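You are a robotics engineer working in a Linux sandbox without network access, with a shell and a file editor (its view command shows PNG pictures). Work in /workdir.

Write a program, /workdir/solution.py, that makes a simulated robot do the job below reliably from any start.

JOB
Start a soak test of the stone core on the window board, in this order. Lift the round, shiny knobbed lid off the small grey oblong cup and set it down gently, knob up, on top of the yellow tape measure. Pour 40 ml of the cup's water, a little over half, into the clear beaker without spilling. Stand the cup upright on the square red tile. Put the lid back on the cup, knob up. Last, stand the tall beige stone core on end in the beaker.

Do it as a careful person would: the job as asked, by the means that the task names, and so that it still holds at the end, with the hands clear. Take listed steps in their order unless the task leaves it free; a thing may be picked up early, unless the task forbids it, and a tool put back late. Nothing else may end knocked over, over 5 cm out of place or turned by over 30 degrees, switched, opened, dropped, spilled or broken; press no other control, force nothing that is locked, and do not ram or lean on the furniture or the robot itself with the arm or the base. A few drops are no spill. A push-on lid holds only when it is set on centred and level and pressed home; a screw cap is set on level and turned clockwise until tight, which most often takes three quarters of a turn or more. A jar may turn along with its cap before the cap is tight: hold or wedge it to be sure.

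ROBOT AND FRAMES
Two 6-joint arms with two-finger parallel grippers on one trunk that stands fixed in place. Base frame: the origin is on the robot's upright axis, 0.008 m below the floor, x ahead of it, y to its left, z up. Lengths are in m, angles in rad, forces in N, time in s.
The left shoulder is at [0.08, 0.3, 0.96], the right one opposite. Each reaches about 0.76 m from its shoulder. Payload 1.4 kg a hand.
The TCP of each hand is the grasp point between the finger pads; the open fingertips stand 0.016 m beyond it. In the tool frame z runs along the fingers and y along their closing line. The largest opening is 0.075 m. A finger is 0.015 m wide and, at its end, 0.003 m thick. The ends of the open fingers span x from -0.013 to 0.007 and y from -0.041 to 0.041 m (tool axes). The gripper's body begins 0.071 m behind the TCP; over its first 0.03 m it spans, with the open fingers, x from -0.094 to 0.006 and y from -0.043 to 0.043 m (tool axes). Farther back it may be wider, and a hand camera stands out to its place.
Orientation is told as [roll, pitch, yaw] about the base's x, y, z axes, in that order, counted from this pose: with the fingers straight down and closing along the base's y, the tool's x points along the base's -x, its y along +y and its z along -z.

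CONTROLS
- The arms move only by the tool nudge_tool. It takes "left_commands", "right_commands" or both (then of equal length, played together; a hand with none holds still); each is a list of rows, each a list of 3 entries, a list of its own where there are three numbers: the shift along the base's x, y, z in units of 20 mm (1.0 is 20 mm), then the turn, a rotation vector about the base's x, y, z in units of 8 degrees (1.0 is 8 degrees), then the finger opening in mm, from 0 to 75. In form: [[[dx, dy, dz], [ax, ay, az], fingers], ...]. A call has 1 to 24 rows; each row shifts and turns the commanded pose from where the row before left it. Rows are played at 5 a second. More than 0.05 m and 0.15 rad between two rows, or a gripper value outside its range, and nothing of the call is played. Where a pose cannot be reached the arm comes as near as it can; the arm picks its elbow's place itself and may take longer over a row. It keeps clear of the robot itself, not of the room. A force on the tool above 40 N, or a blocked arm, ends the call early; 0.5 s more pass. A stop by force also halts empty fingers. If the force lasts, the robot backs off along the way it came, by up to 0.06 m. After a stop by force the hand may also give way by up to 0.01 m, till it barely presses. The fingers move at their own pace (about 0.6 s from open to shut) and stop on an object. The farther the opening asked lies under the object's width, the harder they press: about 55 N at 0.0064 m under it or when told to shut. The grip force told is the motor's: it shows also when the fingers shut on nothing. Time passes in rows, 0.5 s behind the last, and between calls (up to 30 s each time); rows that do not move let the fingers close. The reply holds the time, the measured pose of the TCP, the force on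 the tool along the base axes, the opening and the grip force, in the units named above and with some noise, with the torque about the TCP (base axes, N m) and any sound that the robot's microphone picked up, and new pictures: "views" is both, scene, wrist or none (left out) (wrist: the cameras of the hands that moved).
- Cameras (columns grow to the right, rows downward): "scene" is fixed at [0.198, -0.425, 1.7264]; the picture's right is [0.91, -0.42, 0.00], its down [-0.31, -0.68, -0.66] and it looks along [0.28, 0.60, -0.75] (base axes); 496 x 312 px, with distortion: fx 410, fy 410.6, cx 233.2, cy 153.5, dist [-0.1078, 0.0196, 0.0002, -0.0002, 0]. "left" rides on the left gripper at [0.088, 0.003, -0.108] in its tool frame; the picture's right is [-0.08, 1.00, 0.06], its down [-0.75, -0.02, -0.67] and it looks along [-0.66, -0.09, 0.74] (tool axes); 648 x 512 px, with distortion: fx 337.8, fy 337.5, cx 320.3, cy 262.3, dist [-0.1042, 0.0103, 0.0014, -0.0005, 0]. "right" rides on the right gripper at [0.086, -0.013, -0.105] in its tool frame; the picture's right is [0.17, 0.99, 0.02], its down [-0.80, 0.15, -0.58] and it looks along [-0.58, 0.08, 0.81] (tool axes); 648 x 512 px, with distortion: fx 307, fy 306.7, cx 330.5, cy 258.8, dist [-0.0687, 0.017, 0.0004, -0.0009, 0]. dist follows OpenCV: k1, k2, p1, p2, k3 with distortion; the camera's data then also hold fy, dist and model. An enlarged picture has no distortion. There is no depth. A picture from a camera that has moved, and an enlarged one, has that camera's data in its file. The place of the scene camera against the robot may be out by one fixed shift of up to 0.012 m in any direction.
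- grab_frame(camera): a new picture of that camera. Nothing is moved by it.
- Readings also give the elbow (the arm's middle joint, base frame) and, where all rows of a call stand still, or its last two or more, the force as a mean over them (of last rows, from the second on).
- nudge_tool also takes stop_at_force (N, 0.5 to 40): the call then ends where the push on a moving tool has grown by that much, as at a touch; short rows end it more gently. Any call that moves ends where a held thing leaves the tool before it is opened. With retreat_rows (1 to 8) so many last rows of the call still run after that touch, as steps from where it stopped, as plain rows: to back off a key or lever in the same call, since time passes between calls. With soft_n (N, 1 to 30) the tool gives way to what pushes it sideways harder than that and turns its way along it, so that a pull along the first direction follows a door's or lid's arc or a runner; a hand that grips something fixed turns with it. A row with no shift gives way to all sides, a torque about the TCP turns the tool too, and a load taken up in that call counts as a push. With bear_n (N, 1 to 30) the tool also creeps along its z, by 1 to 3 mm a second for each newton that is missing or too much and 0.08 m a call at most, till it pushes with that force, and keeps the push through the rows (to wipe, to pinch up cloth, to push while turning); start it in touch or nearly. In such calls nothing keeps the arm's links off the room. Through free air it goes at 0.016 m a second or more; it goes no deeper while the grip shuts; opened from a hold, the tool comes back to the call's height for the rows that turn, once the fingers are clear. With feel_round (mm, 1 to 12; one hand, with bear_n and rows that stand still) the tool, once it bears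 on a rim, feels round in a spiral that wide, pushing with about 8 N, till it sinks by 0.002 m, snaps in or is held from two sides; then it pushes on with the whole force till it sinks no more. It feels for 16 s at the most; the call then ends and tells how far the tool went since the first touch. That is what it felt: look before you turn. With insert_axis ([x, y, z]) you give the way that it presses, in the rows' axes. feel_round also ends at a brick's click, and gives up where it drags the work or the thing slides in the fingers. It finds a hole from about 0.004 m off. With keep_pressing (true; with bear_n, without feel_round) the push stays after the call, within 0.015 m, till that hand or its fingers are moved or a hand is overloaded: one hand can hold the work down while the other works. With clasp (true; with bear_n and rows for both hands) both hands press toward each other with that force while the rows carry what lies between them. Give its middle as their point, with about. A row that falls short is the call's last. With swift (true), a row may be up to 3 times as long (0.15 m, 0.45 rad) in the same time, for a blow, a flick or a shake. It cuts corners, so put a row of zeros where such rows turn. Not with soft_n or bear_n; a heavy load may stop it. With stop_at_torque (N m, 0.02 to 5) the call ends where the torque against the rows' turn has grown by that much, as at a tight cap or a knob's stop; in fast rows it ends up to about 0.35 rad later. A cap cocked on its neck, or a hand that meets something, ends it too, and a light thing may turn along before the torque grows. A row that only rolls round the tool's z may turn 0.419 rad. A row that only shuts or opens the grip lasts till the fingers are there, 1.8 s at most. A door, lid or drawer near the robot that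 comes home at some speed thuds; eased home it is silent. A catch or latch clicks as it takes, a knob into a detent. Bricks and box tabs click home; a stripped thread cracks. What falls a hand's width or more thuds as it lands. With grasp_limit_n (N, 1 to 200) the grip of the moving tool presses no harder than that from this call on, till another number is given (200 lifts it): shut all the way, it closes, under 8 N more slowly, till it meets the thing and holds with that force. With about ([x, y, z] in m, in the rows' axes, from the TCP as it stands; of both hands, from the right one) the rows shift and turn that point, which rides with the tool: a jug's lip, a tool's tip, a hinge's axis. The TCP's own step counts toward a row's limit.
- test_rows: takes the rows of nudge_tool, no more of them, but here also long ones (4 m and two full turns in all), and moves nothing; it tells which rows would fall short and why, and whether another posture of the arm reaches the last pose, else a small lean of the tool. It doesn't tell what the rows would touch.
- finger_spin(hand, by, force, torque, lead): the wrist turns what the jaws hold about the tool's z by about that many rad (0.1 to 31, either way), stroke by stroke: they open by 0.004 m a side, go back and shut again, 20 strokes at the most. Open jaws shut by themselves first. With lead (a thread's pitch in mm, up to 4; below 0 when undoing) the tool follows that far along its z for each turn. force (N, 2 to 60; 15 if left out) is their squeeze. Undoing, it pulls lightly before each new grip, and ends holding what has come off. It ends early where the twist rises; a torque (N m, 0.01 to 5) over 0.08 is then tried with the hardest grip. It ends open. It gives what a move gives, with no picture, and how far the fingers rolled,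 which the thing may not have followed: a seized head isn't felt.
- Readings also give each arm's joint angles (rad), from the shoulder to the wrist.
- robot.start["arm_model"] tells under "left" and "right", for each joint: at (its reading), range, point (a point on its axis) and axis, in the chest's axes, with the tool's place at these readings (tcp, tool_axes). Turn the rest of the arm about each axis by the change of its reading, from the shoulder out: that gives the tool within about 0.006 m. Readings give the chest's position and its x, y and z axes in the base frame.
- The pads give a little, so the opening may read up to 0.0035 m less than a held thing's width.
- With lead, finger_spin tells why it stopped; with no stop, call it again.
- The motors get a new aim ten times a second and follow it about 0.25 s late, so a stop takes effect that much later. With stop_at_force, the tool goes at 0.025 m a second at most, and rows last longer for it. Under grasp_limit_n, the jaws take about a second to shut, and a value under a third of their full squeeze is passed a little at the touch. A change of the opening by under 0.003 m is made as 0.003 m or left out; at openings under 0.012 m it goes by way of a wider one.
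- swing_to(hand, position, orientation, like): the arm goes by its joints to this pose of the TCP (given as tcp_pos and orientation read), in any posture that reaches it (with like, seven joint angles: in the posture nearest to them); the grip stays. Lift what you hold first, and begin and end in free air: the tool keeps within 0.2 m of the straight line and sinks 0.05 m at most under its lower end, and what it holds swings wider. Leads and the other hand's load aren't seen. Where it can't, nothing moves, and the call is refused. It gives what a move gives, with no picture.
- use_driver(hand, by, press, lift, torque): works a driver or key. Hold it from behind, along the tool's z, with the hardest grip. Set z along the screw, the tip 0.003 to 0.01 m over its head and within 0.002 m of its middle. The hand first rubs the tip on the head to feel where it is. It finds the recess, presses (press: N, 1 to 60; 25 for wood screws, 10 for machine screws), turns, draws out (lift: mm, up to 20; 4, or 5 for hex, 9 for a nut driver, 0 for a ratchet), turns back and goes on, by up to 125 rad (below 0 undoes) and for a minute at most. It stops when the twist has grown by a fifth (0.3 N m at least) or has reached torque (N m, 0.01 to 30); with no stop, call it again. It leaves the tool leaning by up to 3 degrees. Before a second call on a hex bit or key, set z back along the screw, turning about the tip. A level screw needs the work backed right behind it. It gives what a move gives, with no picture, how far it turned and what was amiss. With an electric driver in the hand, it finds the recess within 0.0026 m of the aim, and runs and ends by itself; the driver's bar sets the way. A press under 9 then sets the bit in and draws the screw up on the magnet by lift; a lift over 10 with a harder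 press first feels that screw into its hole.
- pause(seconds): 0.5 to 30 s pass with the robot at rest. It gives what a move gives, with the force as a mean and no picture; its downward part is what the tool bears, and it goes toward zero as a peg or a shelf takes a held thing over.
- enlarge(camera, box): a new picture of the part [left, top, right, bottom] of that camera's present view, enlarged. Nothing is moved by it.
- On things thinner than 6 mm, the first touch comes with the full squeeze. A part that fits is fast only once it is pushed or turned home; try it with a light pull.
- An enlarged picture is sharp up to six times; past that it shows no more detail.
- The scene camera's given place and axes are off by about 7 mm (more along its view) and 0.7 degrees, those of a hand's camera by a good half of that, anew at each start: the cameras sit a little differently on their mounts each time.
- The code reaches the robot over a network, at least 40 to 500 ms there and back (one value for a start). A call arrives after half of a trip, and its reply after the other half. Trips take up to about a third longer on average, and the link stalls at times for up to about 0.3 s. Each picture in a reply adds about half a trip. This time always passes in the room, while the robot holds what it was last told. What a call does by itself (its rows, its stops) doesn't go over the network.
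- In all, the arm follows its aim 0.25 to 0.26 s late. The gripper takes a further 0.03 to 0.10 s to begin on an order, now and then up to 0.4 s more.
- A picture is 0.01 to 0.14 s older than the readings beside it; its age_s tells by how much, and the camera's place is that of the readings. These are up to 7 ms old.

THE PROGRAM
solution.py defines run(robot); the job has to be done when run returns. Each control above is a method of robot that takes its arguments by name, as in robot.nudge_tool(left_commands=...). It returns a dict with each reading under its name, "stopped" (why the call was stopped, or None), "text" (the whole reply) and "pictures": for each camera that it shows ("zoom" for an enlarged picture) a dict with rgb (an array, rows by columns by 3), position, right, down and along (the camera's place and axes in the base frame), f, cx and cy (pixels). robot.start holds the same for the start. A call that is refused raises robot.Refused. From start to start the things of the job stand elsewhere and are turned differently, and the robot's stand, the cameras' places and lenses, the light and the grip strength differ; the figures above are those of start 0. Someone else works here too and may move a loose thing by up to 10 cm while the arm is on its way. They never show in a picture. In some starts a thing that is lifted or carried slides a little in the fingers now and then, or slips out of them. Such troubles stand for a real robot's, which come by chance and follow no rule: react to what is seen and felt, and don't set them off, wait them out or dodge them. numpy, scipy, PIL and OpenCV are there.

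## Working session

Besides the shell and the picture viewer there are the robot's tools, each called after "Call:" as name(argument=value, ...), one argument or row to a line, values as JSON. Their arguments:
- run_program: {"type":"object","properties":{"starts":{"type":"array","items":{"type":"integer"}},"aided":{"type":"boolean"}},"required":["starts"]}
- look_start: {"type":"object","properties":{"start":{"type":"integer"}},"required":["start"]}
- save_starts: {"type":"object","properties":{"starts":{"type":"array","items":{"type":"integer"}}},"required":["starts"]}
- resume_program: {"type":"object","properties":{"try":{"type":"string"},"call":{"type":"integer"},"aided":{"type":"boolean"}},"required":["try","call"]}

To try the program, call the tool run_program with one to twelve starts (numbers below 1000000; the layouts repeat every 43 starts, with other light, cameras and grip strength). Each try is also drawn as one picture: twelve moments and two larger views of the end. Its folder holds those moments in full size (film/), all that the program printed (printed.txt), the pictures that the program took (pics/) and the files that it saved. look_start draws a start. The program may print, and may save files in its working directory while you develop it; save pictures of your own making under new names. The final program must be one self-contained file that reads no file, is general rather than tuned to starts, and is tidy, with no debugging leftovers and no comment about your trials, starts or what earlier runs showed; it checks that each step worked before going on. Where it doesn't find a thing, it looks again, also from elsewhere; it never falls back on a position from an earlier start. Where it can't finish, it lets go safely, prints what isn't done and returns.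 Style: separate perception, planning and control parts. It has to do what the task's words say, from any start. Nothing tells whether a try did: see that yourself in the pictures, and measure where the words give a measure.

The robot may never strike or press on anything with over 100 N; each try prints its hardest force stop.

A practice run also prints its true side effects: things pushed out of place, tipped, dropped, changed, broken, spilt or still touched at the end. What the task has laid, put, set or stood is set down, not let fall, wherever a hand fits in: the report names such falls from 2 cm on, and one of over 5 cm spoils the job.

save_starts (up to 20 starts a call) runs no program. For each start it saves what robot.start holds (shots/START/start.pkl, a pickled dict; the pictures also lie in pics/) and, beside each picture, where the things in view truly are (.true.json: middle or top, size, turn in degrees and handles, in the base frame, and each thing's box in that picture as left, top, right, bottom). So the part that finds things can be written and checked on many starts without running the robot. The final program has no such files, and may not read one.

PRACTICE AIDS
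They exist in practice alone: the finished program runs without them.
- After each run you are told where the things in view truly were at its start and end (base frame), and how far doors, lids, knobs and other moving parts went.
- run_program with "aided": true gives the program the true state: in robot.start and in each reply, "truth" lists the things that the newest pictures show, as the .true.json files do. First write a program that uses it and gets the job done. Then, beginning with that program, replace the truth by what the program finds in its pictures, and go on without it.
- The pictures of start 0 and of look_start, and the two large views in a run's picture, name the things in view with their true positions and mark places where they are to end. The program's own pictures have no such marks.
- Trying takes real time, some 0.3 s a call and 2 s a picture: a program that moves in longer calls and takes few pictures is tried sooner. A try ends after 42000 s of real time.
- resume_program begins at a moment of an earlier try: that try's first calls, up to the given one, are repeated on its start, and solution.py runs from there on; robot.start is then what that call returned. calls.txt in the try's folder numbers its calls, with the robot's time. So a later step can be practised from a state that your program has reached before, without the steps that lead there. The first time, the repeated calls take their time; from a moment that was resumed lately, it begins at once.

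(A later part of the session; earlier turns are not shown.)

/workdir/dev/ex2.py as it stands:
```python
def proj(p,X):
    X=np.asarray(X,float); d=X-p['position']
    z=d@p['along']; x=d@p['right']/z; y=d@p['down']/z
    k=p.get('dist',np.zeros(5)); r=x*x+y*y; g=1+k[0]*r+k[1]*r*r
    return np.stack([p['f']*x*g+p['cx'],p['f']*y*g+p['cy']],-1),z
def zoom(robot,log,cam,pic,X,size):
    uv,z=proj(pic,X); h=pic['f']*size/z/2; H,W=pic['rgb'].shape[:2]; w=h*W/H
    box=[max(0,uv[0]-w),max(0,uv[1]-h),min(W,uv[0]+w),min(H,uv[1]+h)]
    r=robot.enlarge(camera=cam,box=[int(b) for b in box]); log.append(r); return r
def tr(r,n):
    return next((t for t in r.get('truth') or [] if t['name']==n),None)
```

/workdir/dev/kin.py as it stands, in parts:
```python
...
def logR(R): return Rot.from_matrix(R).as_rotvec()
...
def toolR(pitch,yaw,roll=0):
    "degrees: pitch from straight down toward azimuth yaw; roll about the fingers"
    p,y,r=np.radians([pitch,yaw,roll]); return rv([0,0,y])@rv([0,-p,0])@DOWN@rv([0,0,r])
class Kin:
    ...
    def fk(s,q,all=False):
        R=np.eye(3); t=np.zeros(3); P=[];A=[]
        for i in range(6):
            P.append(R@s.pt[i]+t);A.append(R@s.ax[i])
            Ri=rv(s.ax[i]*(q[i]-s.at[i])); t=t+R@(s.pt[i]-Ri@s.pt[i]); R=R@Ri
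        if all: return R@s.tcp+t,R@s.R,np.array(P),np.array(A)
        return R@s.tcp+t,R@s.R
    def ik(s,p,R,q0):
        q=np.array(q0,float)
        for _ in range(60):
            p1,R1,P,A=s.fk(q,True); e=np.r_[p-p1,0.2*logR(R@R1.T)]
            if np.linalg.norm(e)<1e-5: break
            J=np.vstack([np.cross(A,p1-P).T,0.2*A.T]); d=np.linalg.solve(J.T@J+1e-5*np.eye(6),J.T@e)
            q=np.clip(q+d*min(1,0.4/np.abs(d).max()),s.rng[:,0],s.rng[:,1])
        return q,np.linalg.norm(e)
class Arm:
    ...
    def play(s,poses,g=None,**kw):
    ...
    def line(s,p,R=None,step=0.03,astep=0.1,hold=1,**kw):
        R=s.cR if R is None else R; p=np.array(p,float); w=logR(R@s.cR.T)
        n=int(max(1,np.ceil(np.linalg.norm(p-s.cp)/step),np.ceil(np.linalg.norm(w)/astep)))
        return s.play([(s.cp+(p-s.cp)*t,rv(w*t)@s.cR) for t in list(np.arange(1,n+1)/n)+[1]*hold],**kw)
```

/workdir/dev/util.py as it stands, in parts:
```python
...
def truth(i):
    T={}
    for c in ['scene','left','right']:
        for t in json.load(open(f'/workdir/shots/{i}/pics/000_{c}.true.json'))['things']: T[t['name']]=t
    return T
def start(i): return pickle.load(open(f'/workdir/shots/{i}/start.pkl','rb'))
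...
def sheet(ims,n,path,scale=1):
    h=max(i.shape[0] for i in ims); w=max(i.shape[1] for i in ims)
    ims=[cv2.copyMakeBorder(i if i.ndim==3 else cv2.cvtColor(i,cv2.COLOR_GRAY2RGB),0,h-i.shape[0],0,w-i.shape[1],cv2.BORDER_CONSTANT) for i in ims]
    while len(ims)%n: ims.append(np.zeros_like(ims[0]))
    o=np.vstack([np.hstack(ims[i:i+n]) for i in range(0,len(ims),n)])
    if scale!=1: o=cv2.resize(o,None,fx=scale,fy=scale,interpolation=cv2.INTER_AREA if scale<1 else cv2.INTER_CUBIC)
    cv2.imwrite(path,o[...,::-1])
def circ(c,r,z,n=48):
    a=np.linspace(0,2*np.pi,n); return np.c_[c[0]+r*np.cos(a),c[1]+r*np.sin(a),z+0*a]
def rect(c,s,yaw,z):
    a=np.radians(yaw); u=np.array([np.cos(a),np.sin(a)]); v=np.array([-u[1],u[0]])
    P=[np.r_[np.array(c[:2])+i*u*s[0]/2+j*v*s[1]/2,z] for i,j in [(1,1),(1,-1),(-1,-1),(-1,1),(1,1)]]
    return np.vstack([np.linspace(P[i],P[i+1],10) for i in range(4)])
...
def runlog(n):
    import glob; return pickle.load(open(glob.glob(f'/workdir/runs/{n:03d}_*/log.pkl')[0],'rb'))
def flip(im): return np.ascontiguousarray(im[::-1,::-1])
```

View /workdir/tmp/b.png

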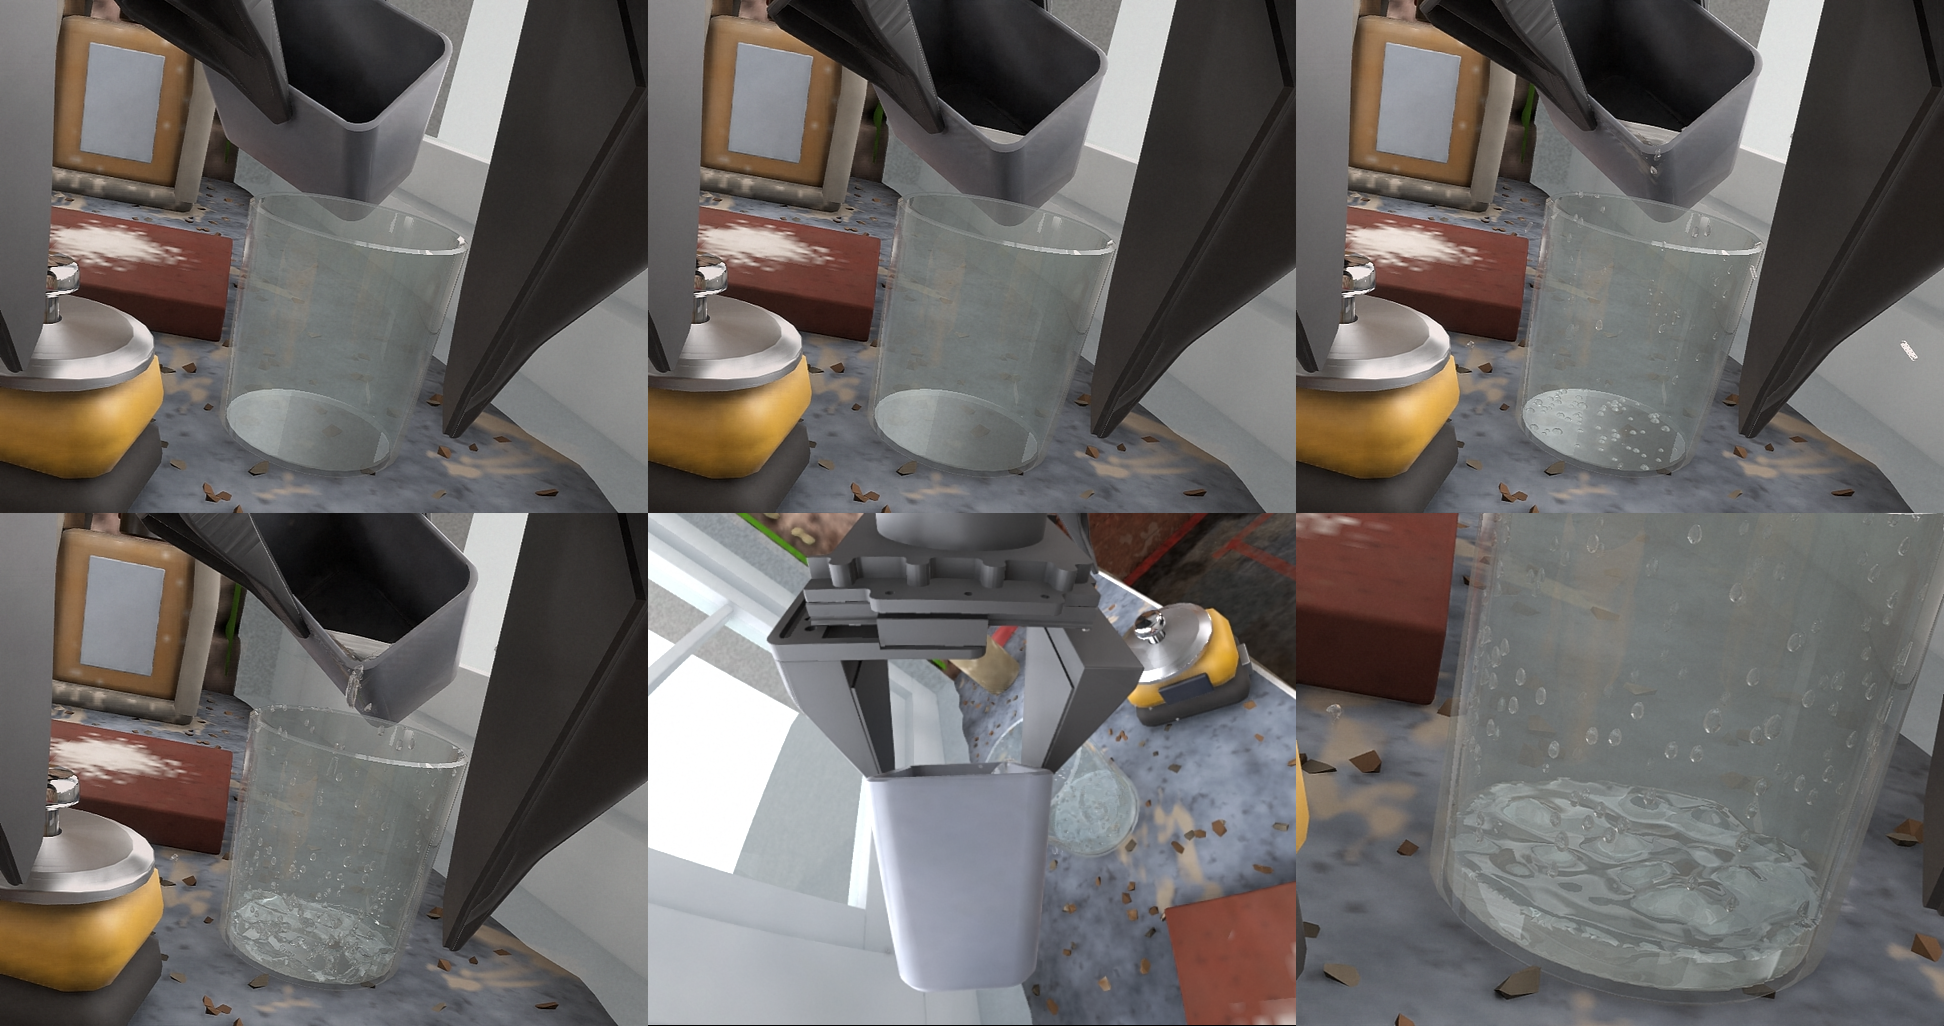

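```bash
cd /workdir; ls -l --time-style=full-iso runs/005_start0/solution.py runs/005_start0/pics/*.png runs/005_start0/film.png runs/004_start0/solution.py runs/004_start0/film.png runs/004_start0/log.pkl runs/005_start0/log.pkl| awk '{print $7,$9}' | cut -c1-8,19- | tr '\n' ' ' | sed 's#runs/005_start0/pics/##g'; cat runs/005_start0/calls.txt | tail -3
cat > dev/ex4.py <<'E'
def run(robot):
    log=[robot.start]; t0=time.time()
    try:
        L=Arm(robot,'left',log); L.g=0
        old=pickle.load(open('/workdir/runs/005_start0/log.pkl','rb'))
        _,L.cp,L.cR=[r['cmd'] for r in old if 'cmd' in r and r['cmd'][0]=='left'][-1]
        R=Arm(robot,'right',log); _,R.cp,R.cR=[r['cmd'] for r in old if 'cmd' in r and r['cmd'][0]=='right'][-1]
        pr=[r['pictures']['right'] for r in old if 'right' in r['pictures']][-1]
        ps=pickle.load(open('/workdir/shots/0/start.pkl','rb'))['pictures']['scene']
        for s in [2,5]:
            robot.pause(seconds=s); print('real',time.time()-t0)
            zoom(robot,log,'right',pr,[.55,.109,.875],.10); print('real',time.time()-t0)
        r=L.line([.505,.3,1.0],toolR(45,0),step=.01,astep=.08);print('real',time.time()-t0)
        r=L.line([.505,.3,.952],toolR(45,0),step=.01,astep=.08,views='wrist');print(tr(r,'gauging cup'))
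        L.line(L.cp,g=75,hold=2); L.line([.40,.3,1.06],toolR(25,0)); print('real',time.time()-t0)
        zoom(robot,log,'right',pr,[.55,.109,.875],.10); print('real',time.time()-t0)
        zoom(robot,log,'scene',ps,[.55,.109,.9],.14)
        zoom(robot,log,'scene',ps,[.505,.3,.93],.14)
        R.line([.40,-.08,.98],toolR(30,55))
        r=R.line([.465,-.02,.915],toolR(45,58),views='wrist',hold=2); pr=r['pictures']['right']
        zoom(robot,log,'right',pr,[.55,.109,.875],.10); print('real',time.time()-t0)
        R.line([.33,-.14,.98],toolR(32,45))
        r=L.line([.50,.3,1.02],toolR(26,0),views='wrist',hold=2)
        zoom(robot,log,'left',r['pictures']['left'],[.505,.3,.93],.14)
    finally:
        pickle.dump(log,open('log.pkl','wb'))
E
cat dev/kin.py dev/ex2.py dev/ex4.py > solution.py
```

```text
00:00:00 runs/004_start0/film.png 12:36:29 runs/004_start0/log.pkl 12:35:12 runs/004_start0/solution.py 00:00:00 runs/005_start0/film.png 12:48:06 runs/005_start0/log.pkl 00:00:00 039_zoom.png 00:00:00 040_right.png 00:00:00 041_zoom.png 00:00:00 042_left.png 00:00:00 044_left.png 00:00:00 045_zoom.png 00:00:00 046_left.png 00:00:00 048_zoom.png 00:00:00 049_left.png 00:00:00 050_zoom.png 00:00:00 051_left.png 00:00:00 053_zoom.png 00:00:00 054_left.png 00:00:00 055_zoom.png 00:00:00 056_left.png 00:00:00 058_zoom.png 00:00:00 059_left.png 00:00:00 060_zoom.png 00:00:00 061_left.png 00:00:00 063_zoom.png 00:00:00 064_left.png 00:00:00 065_zoom.png 00:00:00 066_zoom.png 00:00:00 067_zoom.png 12:37:42 runs/005_start0/solution.py 51 83.4 s enlarge
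52 83.6 s enlarge
53 83.9 s enlarge
```

Call:
resume_program(
  try="005_start0",
  call=53,
  aided=true,
)

```text
start 0: the program ran to its end; ended at 111 s after 17 calls; force stops 0; side effects: none; picture: runs/006_start0/film.png
truly, at the start (base frame, m): plug middle [0.442, -0.056, 0.961], turned 100.0 degrees; tape measure middle [0.431, 0.08, 0.899], turned 145.0 degrees; gauging cup middle [0.442, -0.056, 0.91], turned 100.0 degrees; test beaker middle [0.55, 0.109, 0.918], turned 87.0 degrees; lifted quarry tile middle [0.505, 0.3, 0.883], turned 157.0 degrees; stone core middle [0.543, -0.148, 0.945], turned -9.0 degrees; yellow card middle [0.402, -0.178, 0.874], its own corners [[0.381, -0.148, 0.873], [0.374, -0.202, 0.873], [0.424, -0.208, 0.873], [0.43, -0.154, 0.873]], 100% lying open; scrap of red barrier tape middle [0.493, -0.242, 0.878], its own corners [[0.414, -0.227, 0.873], [0.421, -0.278, 0.877], [0.572, -0.258, 0.875], [0.567, -0.209, 0.873]], 81% lying open; tape measure hook middle [0.398, 0.103, 0.885], slid to -0.0 (shut 0.0, open 0.07); laser level power button middle [0.521, 0.597, 0.915], slid to -0.0 (shut 0.0, open 0.003); laser level middle [0.584, 0.573, 0.993], turned -111.0 degrees; laser level head middle [0.589, 0.571, 1.028], turned to 0.0 degrees (shut 0.0, open 360.0)
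truly, at the end (base frame, m): plug middle [0.432, 0.077, 0.938], turned 113.0 degrees; tape measure middle [0.431, 0.081, 0.899], turned 145.0 degrees; gauging cup middle [0.503, 0.296, 0.93], turned 179.0 degrees; test beaker middle [0.55, 0.108, 0.918], turned 88.0 degrees; lifted quarry tile middle [0.505, 0.3, 0.883], turned 157.0 degrees; stone core middle [0.543, -0.148, 0.945], turned -9.0 degrees; yellow card middle [0.402, -0.178, 0.874], its own corners [[0.381, -0.148, 0.873], [0.374, -0.202, 0.873], [0.424, -0.208, 0.873], [0.43, -0.154, 0.873]], 100% lying open; scrap of red barrier tape middle [0.493, -0.242, 0.878], its own corners [[0.414, -0.227, 0.873], [0.421, -0.278, 0.877], [0.572, -0.258, 0.875], [0.567, -0.209, 0.873]], 81% lying open; tape measure hook middle [0.398, 0.103, 0.885], slid to -0.0 (shut 0.0, open 0.07); laser level head middle [0.589, 0.571, 1.028], turned to 0.0 degrees (shut 0.0, open 360.0); laser level middle [0.584, 0.573, 0.993], turned -111.0 degrees; offcut of red cord middle [0.579, 0.683, 0.878]
truly, parts that move: tape measure hook slides from 0 (shut) to 70 (open) mm: -0 at the start, -0 to -0 on the way, -0 at the end; laser level power button slides from 0 (shut) to 3 (open) mm: -0 at the start, -0 to -0 on the way, -0 at the end; laser level head turns from 0 (shut) to 360 (open) degrees: 0 at the start, 0 to 0 on the way, 0 at the end
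real 41.76913285255432
real 46.00123643875122
real 133.78662848472595
real 137.90289950370789
left t 96.8 p [0.5052 0.2987 0.992 ] err mm [ 0.2 -1.3 -8. ] deg [ 0.5   0.99 -0.15] F [5.3, -0.5, 0.2] open 0.0595
real 200.22782063484192
left t 98.7 p [0.5041 0.2999 0.9544] err mm [-0.9 -0.1  2.4] deg [ 0.37  0.19 -0.04] F [0.1, -0.7, 1.6] open 0.0595
{'name': 'gauging cup', 'centre': [0.503, 0.297, 0.932], 'size': [0.1, 0.06, 0.075], 'yaw': 179.0, 'tilt': 3, 'foot_top_z': [0.892, 0.971]}
left t 100.2 p [0.5059 0.2999 0.9558] err mm [ 0.9 -0.1  3.8] deg [ 0.12 -0.26 -0.16] F [-0.7, -0.8, 0.9] open 0.0745
left t 102.3 p [0.4018 0.2992 1.0552] err mm [ 1.8 -0.8 -4.8] deg [-0.21  0.31 -0.1 ] F [2.4, 0.4, 0.2] open 0.0745
real 278.84538769721985
real 282.1594138145447
right t 104.5 p [ 0.4008 -0.0771  0.9772] err mm [ 0.8  2.9 -2.8] deg [-0.08  0.05  0.81] F [2.3, 2.9, 0.6] open 0.075
right t 106.3 p [ 0.4641 -0.0197  0.9223] err mm [-0.9  0.3  7.3] deg [-0.02 -0.98  0.05] F [-0.7, -0.1, 1.3] open 0.075
real 344.54040598869324
right t 108.9 p [ 0.3298 -0.1376  0.9814] err mm [-0.2  2.4  1.4] deg [ 0.29 -0.56  0.77] F [0.1, 1.7, -0.1] open 0.075
left t 110.8 p [0.495  0.2984 1.02  ] err mm [-5.  -1.6  0. ] deg [-0.1   0.62 -0.16] F [-4.9, 0.9, -2.3] open 0.0745
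```

```bash
cd /workdir; ls -l --time-style=full-iso runs/006_start0/{solution.py,log.pkl} | awk '{print $7}'; python3 - <<'E'
import sys; sys.path.insert(0,'/workdir/dev')
from util import *
log=runlog(6); T=truth(0)
zs=[r['pictures']['zoom']['rgb'] for r in log[1:] if 'zoom' in r['pictures']]
print(len(zs))
sheet([flip(zs[0]),flip(zs[2]),flip(zs[5]),cv2.resize(zs[3][:,50:445],(648,512)),cv2.resize(zs[4][:,50:445],(648,512)),flip(zs[6])],3,'tmp/b.png')
E
```

```text
13:09:04.352440382
12:51:33.135947690
7
```

View /workdir/tmp/b.png

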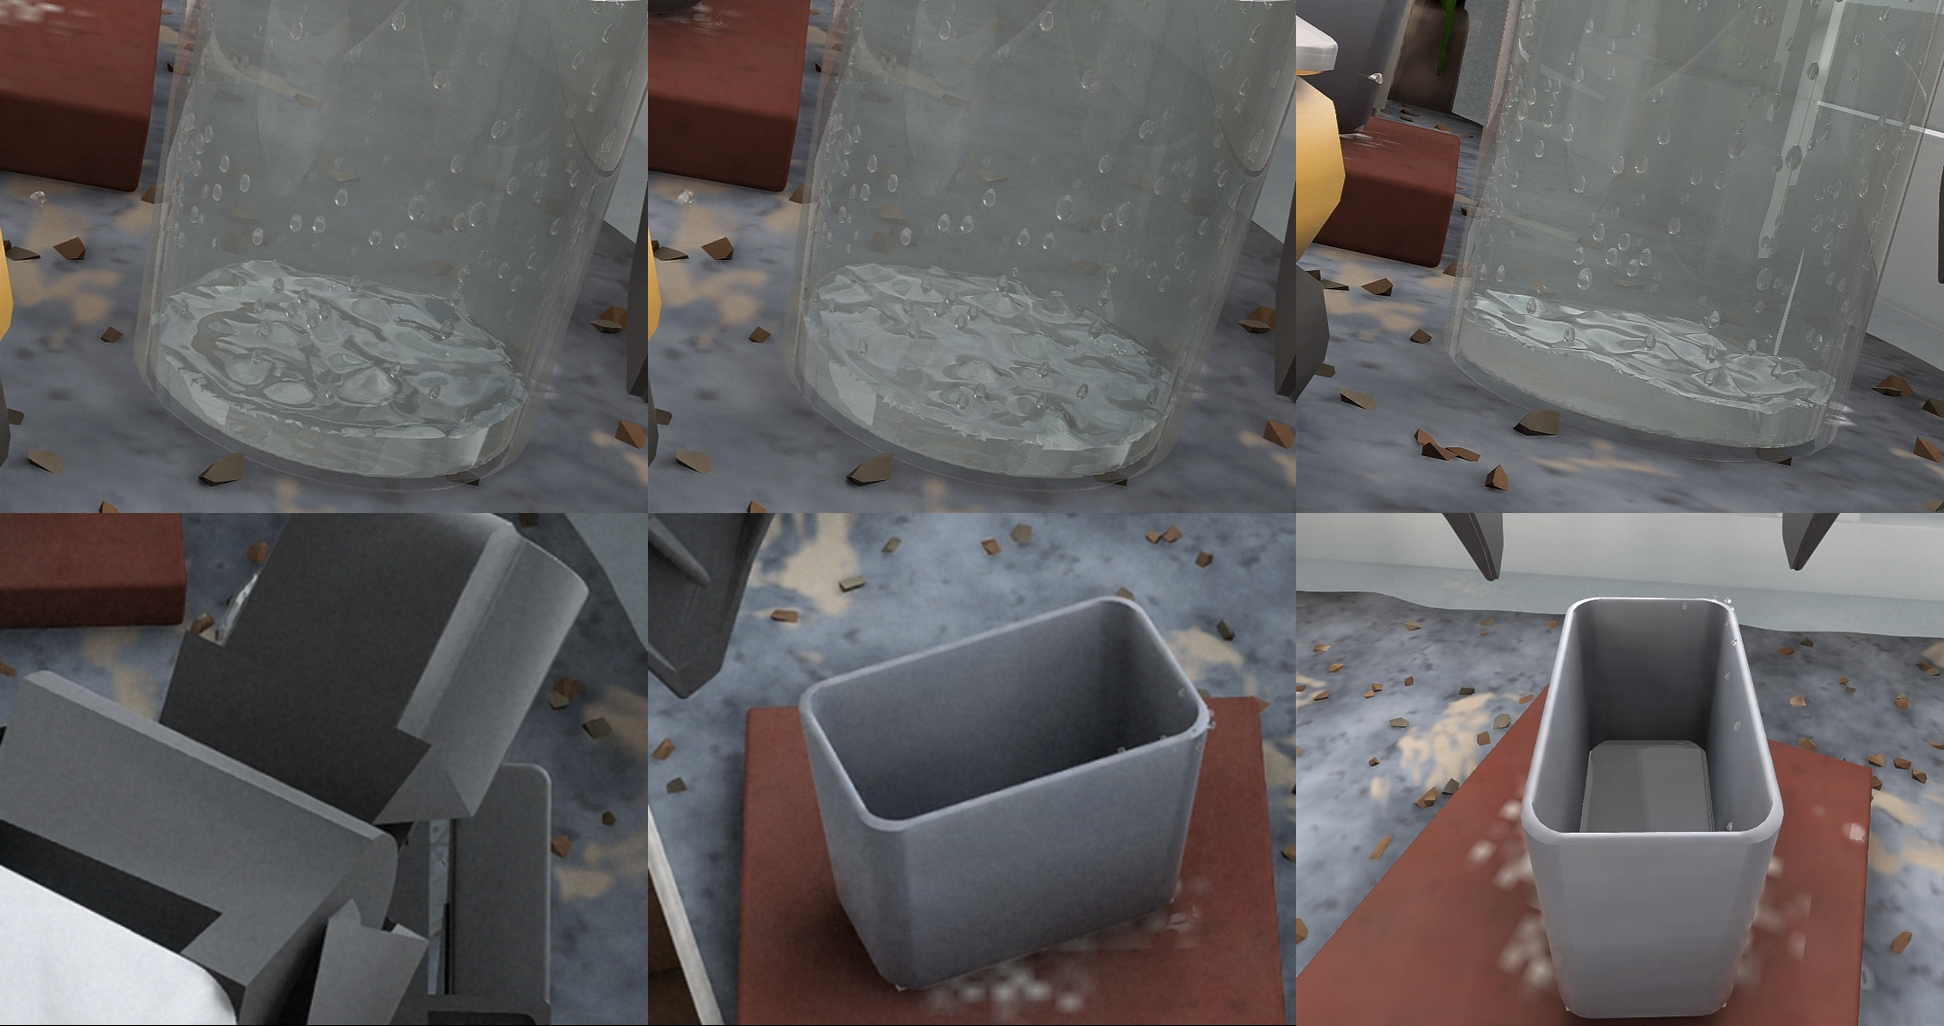

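```bash
cd /workdir
python3 - <<'E'
import sys; sys.path.insert(0,'/workdir/dev')
from util import *; from kin import *
log=runlog(3); r=[r for r in log if 'left' in r['pictures']][5]; p=r['pictures']['left']
log=runlog(4); r2=log[14]; p2=r2['pictures']['left']; print(r2['left_opening'])
def g(p):
    im=cv2.resize(p['rgb'][190:512,110:580],None,fx=2,fy=2,interpolation=cv2.INTER_CUBIC); im=(255*(im/255.)**0.7).astype(np.uint8)
    for x in range(150,580,50): cv2.putText(im,f'|{x}',((x-110)*2,10),0,0.4,(255,0,0))
    for y in range(200,512,50): cv2.putText(im,f'_{y}',(0,(y-190)*2),0,0.4,(255,0,0))
    for x in range(150,580,50):
        for y in range(200,512,50): cv2.circle(im,((x-110)*2,(y-190)*2),1,(255,0,0))
    return im
sheet([g(p),g(p2)],2,'tmp/b.png')
E
```

```text
0.0194
```

View /workdir/tmp/b.png

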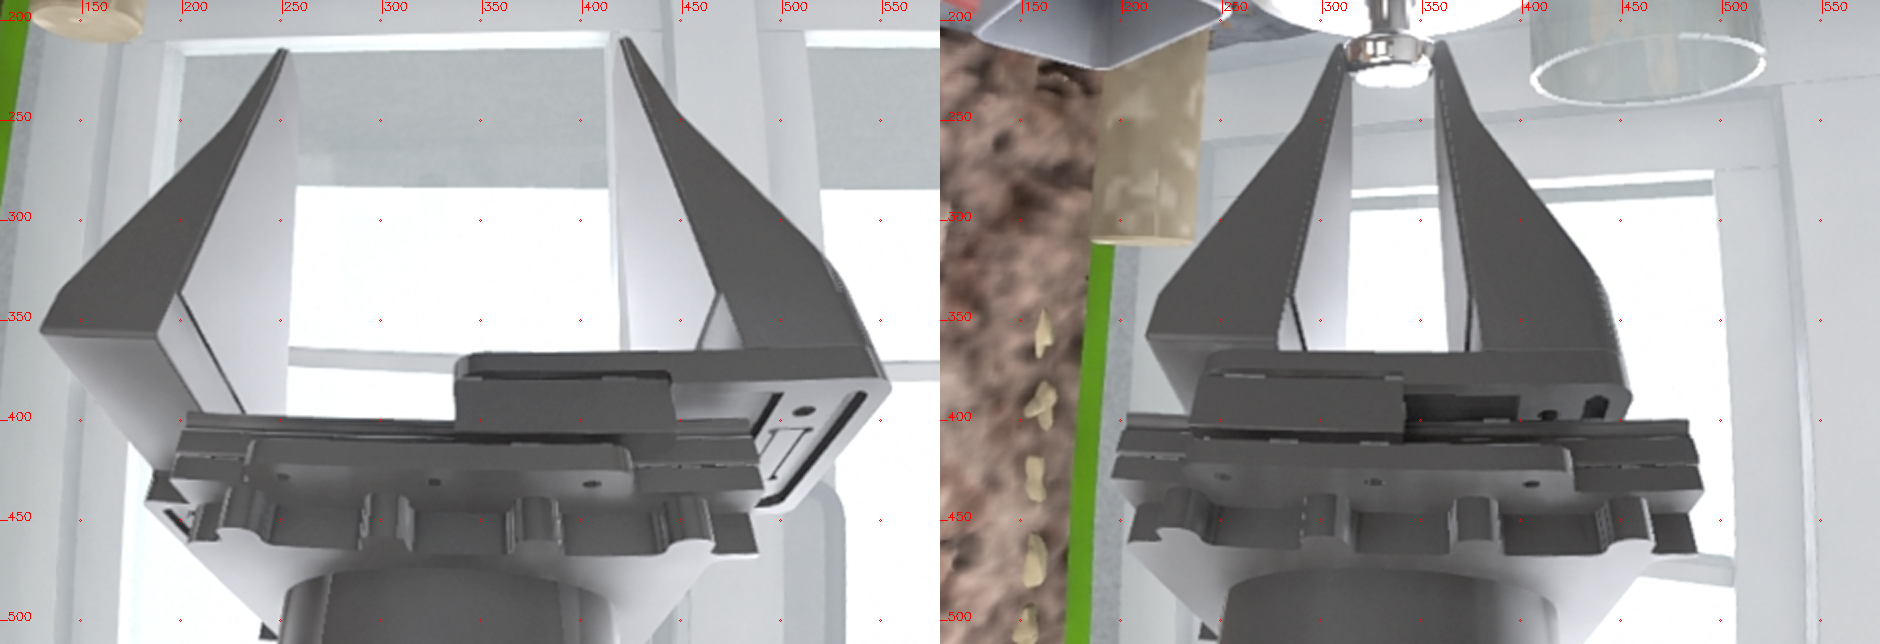

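```bash
cd /workdir; cat > dev/vis0.py <<'E'
import numpy as np, cv2
from functools import lru_cache, cached_property
from scipy.spatial.transform import Rotation
from scipy.optimize import least_squares
def turn(v): return Rotation.from_rotvec(v).as_matrix()
def turn_of(R): return Rotation.from_matrix(R).as_rotvec()
def pose(p=(0,0,0),R=None):
    T=np.eye(4); T[:3,3]=p
    if R is not None: T[:3,:3]=R
    return T
inv=np.linalg.inv
def apply(T,X): return np.asarray(X)@T[:3,:3].T+T[:3,3]
def nudged(T,d): return pose(T[:3,3]+d[:3],turn(d[3:])@T[:3,:3])
def tool_pose(r,side): return pose(r[side+'_tcp_pos'],Rotation.from_euler('xyz',r[side+'_orientation']).as_matrix()@np.diag([-1.,1,-1]))
@lru_cache(8)
def pixel_rays(lens,size):
    u,v=np.meshgrid(np.arange(size[0],dtype=np.float32),np.arange(size[1],dtype=np.float32))
    return unproject(lens,np.stack([u,v],-1)).astype(np.float32)
def distort(lens,x,y):
    k1,k2,p1,p2=lens[4:8]; r=x*x+y*y; g=1+r*(k1+k2*r)
    return x*g+2*p1*x*y+p2*(r+2*x*x), y*g+p1*(r+2*y*y)+2*p2*x*y
def unproject(lens,uv):
    a=(uv[...,0]-lens[2])/lens[0]; b=(uv[...,1]-lens[3])/lens[1]; x,y=a,b
    for _ in range(12):
        dx,dy=distort(lens,x,y); x,y=x+a-dx,y+b-dy
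    return np.stack([x,y,np.ones_like(x)],-1)
class View:
    def __init__(s,p,r=None,side=None):
        s.rgb=p['rgb']; s.size=s.rgb.shape[1::-1]
        s.lens=tuple(map(float,(p['f'],p.get('fy',p['f']),p['cx'],p['cy'],*p.get('dist',np.zeros(5))[:4])))
        s.pose=pose(p['position'],Rotation.from_matrix(np.c_[p['right'],p['down'],p['along']]).as_matrix()); s.read=s.pose.copy()
        s.side=side; s.free=np.ones(s.rgb.shape[:2],np.uint8); s.r=r
        if side:
            s.tool=tool_pose(r,side); s.mount=inv(s.tool)@s.pose; s.q=np.array(r[side+'_joint angles'])[[0,1,3,4,5,6]]; s.opening=r[side+'_opening']
            h=s.opening/2
            parts=[[(x,sg*(h+y),z) for x,y,z in [(.006,-.003,.019),(.006,.006,.019),(-.016,-.003,.019),(.008,-.003,-.075),(.008,.024,-.075),(-.085,-.003,-.075),(.008,.024,-.055)]] for sg in(1,-1)]
            parts.append([(x,y,z) for x in(.008,-.09) for y in(-.062,.062) for z in(-.068,-.10)]); parts.append([(x,y,z) for x in(-.015,-.07) for y in(-.035,.035) for z in(-.09,-.13)])
            for P in parts:
                P=np.array(P); P=(P[:,None]+P[None]).reshape(-1,3)/2
                cv2.fillConvexPoly(s.free,cv2.convexHull(s.project(apply(s.tool,P)).astype(np.int32)),0)
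            s.free=cv2.erode(s.free,np.ones((9,9)))
    def project(s,X):
        d=(np.asarray(X)-s.pose[:3,3])@s.pose[:3,:3]; z=np.maximum(d[...,2],0.45*np.hypot(d[...,0],d[...,1])+1e-9)
        x,y=distort(s.lens,d[...,0]/z,d[...,1]/z)
        return np.stack([s.lens[0]*x+s.lens[2],s.lens[1]*y+s.lens[3]],-1)
    def cast(s,rays,z):
        d=rays@s.pose[:3,:3].T.astype(rays.dtype); t=(s.pose[2,3]-z)/np.maximum(-d[...,2],1e-3)
        return s.pose[:3,3]+d*t[...,None]
    def on_plane(s,uv,z): return s.cast(unproject(s.lens,np.asarray(uv,float)),z)
    @cached_property
    def log(s): return np.log(s.rgb.astype(np.float32)+20)
    def pic(s): return dict(rgb=s.rgb,position=s.pose[:3,3],right=s.pose[:3,0],down=s.pose[:3,1],along=s.pose[:3,2],f=s.lens[0],fy=s.lens[1],cx=s.lens[2],cy=s.lens[3],dist=s.lens[4:])
def texture(im,sig=0.8): return cv2.GaussianBlur(im,(0,0),sig)-cv2.GaussianBlur(im,(0,0),3.5)
def match(ref,valid,im,reach,half=9,step=14):
    ref=texture(ref); im=cv2.copyMakeBorder(texture(im),reach,reach,reach,reach,cv2.BORDER_CONSTANT)
    ok=cv2.erode(valid.astype(np.uint8),np.ones((2*half+3,)*2),borderValue=0); A=[];B=[]
    for y,x in np.argwhere(ok[::step,::step])*step:
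        sc=cv2.matchTemplate(im[y-half:y+half+2*reach+1,x-half:x+half+2*reach+1],ref[y-half:y+half+1,x-half:x+half+1],cv2.TM_CCOEFF_NORMED)
        _,best,_,(i,j)=cv2.minMaxLoc(sc)
        if best<0.65 or min(i,j)==0 or max(i,j)==2*reach: continue
        n=sc[j-1:j+2,i-1:i+2]; c=(n[0,0]+n[2,2]-n[0,2]-n[2,0])/4
        H=-np.array([[n[1,0]+n[1,2]-2*best,c],[c,n[0,1]+n[2,1]-2*best]]); e=np.linalg.eigvalsh(H)
        if e[0]<max(0.012,0.08*e[1]): continue
        d=np.linalg.solve(H,[(n[1,2]-n[1,0])/2,(n[2,1]-n[0,1])/2])
        A.append((x,y));B.append((x+i-reach+d[0],y+j-reach+d[1]))
    return np.array(A,float).reshape(-1,2),np.array(B).reshape(-1,2)
def pair(a,b,z,reach,area):
    X=b.cast(pixel_rays(b.lens,b.size),z); uv=a.project(X).astype(np.float32)
    ratio=(a.lens[0]/np.linalg.norm(a.pose[:3,3]-[.5,.1,z]))/(b.lens[0]/np.linalg.norm(b.pose[:3,3]-[.5,.1,z]))
    ref=cv2.remap(cv2.GaussianBlur(a.log,(0,0),max(.3,.5*ratio)),uv,None,cv2.INTER_LINEAR); valid=(cv2.remap(a.free,uv,None,cv2.INTER_NEAREST)>0)&(b.free>0)&area(X)
    A,B=match(ref,valid,b.log,reach)
    if len(A)<10: return None
    ra=unproject(b.lens,A); rb=unproject(b.lens,B)
    H,m=cv2.findHomography(ra[:,:2],rb[:,:2],cv2.RANSAC,1.2/b.lens[0])
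    if H is None or m.sum()<10: return None
    m=m.ravel()>0
    return unproject(a.lens,a.project(b.cast(ra[m],z))),B[m]
def hide(v,T,pad=0.004):
    from util import circ,rect
    for n,t in T.items():
        if 'size' not in t: continue
        s=np.array(t['size'])+2*pad
        P=np.vstack([circ(t['centre'],s[0]/2,z) if n in('plug','test beaker','stone core') else rect(t['centre'],s,t['yaw'],z) for z in t['foot_top_z']])
        d=(P-v.pose[:3,3])@v.pose[:3,2]
        if (d>0.02).any(): cv2.fillConvexPoly(v.free,cv2.convexHull(v.project(P).astype(np.int32)),0)
E
cat > tmp/t1.py <<'E'
import sys,time; sys.path.insert(0,'/workdir/dev')
from util import *; from vis0 import *
np.set_printoptions(precision=2,suppress=True,linewidth=200)
log=runlog(3); V=[View(r['pictures']['left'],r,'left') for r in log[1:] if 'left' in r['pictures']]
v=V[4]
for a,b,sg in [((251,214),(310,212),-1),((422,209),(361,210),1),((199,335),(286,336),-1),((469,336),(377,336),1),((189,356),(279,357),-1),((130,355),(213,357),-1),((222,254),(288,252),-1),((138,336),(219,337),-1),((554,385),(455,388),1)]:
    ra,rb=[v.mount[:3,:3]@unproject(v.lens,np.array(x,float)) for x in(a,b)]
    t=np.linalg.lstsq(np.c_[ra,-rb],[0,sg*(.075-.0194)/2,0],rcond=None)[0]; print((v.mount[:3,3]+t[0]*ra)*1000)
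for a in [(258,240),(256,300),(254,390),(255,218)]:
    ra=v.mount[:3,:3]@unproject(v.lens,np.array(a,float)); print((v.mount[:3,3]+(-.0375-v.mount[1,3])/ra[1]*ra)*1000)
area=lambda X:(X[...,0]>.25)&(X[...,0]<.8)&(X[...,1]>-.3)&(X[...,1]<.6)
t=time.time(); M=[]
for i in range(len(V)):
    for j in range(i):
        m=pair(V[j],V[i],.866,26,area)
        if m: M.append((j,i,*m)); print(j,i,len(m[0]),end='; ')
print(time.time()-t)
ims=[]
for i in [1,2,3,5]:
    im=V[i].rgb.copy(); im[V[i].free==0]//=2
    for a,b,r,uv in M:
        if b==i:
            for u in uv: cv2.circle(im,tuple(u.astype(int)),1,(0,255,0))
    ims.append(flip(im))
sheet(ims,4,'tmp/a.png',0.75)
E
python3 tmp/t1.py
```

```text
[  2.88 -43.42  21.58]
[ 1.39 35.51 23.52]
[  4.34 -45.1  -48.24]
[  1.56  37.95 -46.77]
[  3.24 -46.43 -55.25]
[  2.81 -66.67 -55.35]
[  1.27 -50.39  -5.19]
[  4.29 -66.08 -49.08]
[ -0.21  58.35 -62.72]
[ -0.33 -37.5    5.65]
[-16.19 -37.5  -15.07]
[-38.76 -37.5  -44.02]
[  9.22 -37.5    8.6 ]
0 1 216; 0 2 119; 1 2 174; 0 3 70; 1 3 138; 2 3 174; 0 4 107; 1 4 130; 2 4 145; 3 4 148; 0 5 121; 1 5 132; 2 5 134; 3 5 102; 4 5 79; 0 6 188; 1 6 220; 2 6 160; 3 6 151; 4 6 145; 5 6 90; 0 7 12; 1 7 99; 2 7 174; 3 7 215; 4 7 100; 5 7 126; 6 7 117; 13.829848289489746
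```

View /workdir/tmp/a.png

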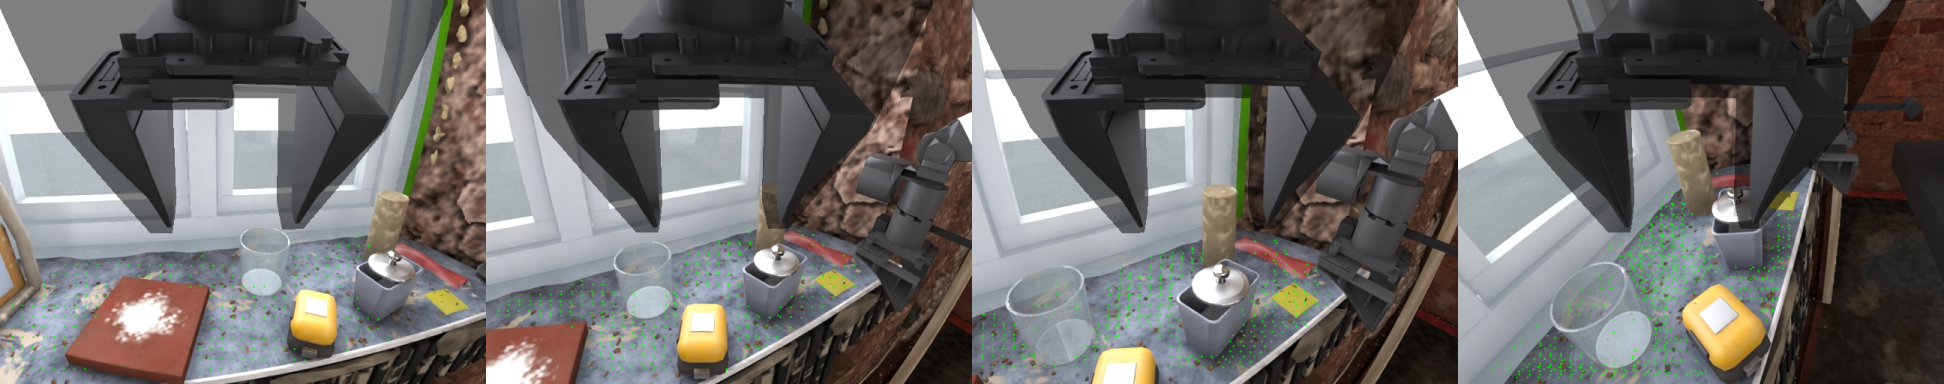

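```bash
cd /workdir; cat > dev/ex5.py <<'E'
def jmove(A,q1,hold=2,**kw):
    q0,_=A.k.ik(A.cp,A.cR,A.q); n=1
    while True:
        P=[A.k.fk(q0+(q1-q0)*t) for t in np.arange(n+1)/n]
        if all(np.linalg.norm(a[0]-b[0])<.035 and np.linalg.norm(logR(a[1]@b[1].T))<.135 for a,b in zip(P,P[1:])): break
        n+=1
    return A.play(P[1:]+[P[-1]]*hold,**kw)
def run(robot):
    log=[robot.start]; print('wall',time.time())
    try:
        L=Arm(robot,'left',log); R=Arm(robot,'right',log); rs=np.random.RandomState(int(robot.start['pictures']['left']['f']*10))
        R.line([.235,-.40,1.0],toolR(0,0))
        L.line([0.29,0.30,1.02],toolR(5,0))
        L.line([0.33,0.30,1.12],toolR(25,0),views='wrist',hold=2)
        ps=robot.start['pictures']['scene']
        for y in [-.05,.2,.4]: zoom(robot,log,'scene',ps,[.58,y,.87],.3)
        pts=np.array([[0,0,.016],[.09,0,-.108],[-.09,.06,-.08],[-.09,-.06,-.08],[0,.06,-.06],[0,-.06,-.06]])
        pl=robot.start['pictures']['left']; Rc=L.k.R.T@np.c_[pl['right'],pl['down'],pl['along']]
        B=np.array([[x,y,.865] for x in np.arange(.5,.73,.03) for y in np.arange(-.2,.45,.03)])
        def safe(q):
            p,T=L.k.fk(q); W=p+pts@T.T
            return W[:,2].min()>1.05 and W[:,0].max()<.66 and W[:,1].max()<.42 and W[:,1].min()>-.14 and W[:,0].min()>.2
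        n=0
        while n<22:
            q=np.array([rs.uniform(-.1,.85),rs.uniform(-.2,1.2),rs.uniform(.4,1.9),rs.uniform(-.2,1.5),rs.uniform(.6,2.5),rs.uniform(-1.9,1.9)])
            if n%2 and (q[1]<.5 or (n%4==1 and q[3]>.7)): continue
            if not safe(q): continue
            p,T=L.k.fk(q); d=(B-p-T@pts[1])@T@Rc
            if ((abs(d[:,0])<.9*d[:,2])&(d[:,1]>-.7*d[:,2])&(d[:,1]<-.1*d[:,2])).sum()<50: continue
            if not all(safe(L.q+(q-L.q)*t) for t in np.linspace(.1,1,8)): continue
            jmove(L,q,views='wrist'); n+=1
        for j in [1,2,3,0,5]:
            for d in [.01,.01,.01,.01,-.01,-.01,-.01,-.01,-.01,-.01]:
                q=q.copy(); q[j]+=d; jmove(L,q,hold=0)
    finally:
        pickle.dump(log,open('log.pkl','wb')); print('wall',time.time())
E
cat dev/kin.py dev/ex2.py dev/ex5.py | sed 's/^        print(s.side.*$/        pass/' > solution.py
```

```text
(no output)
```

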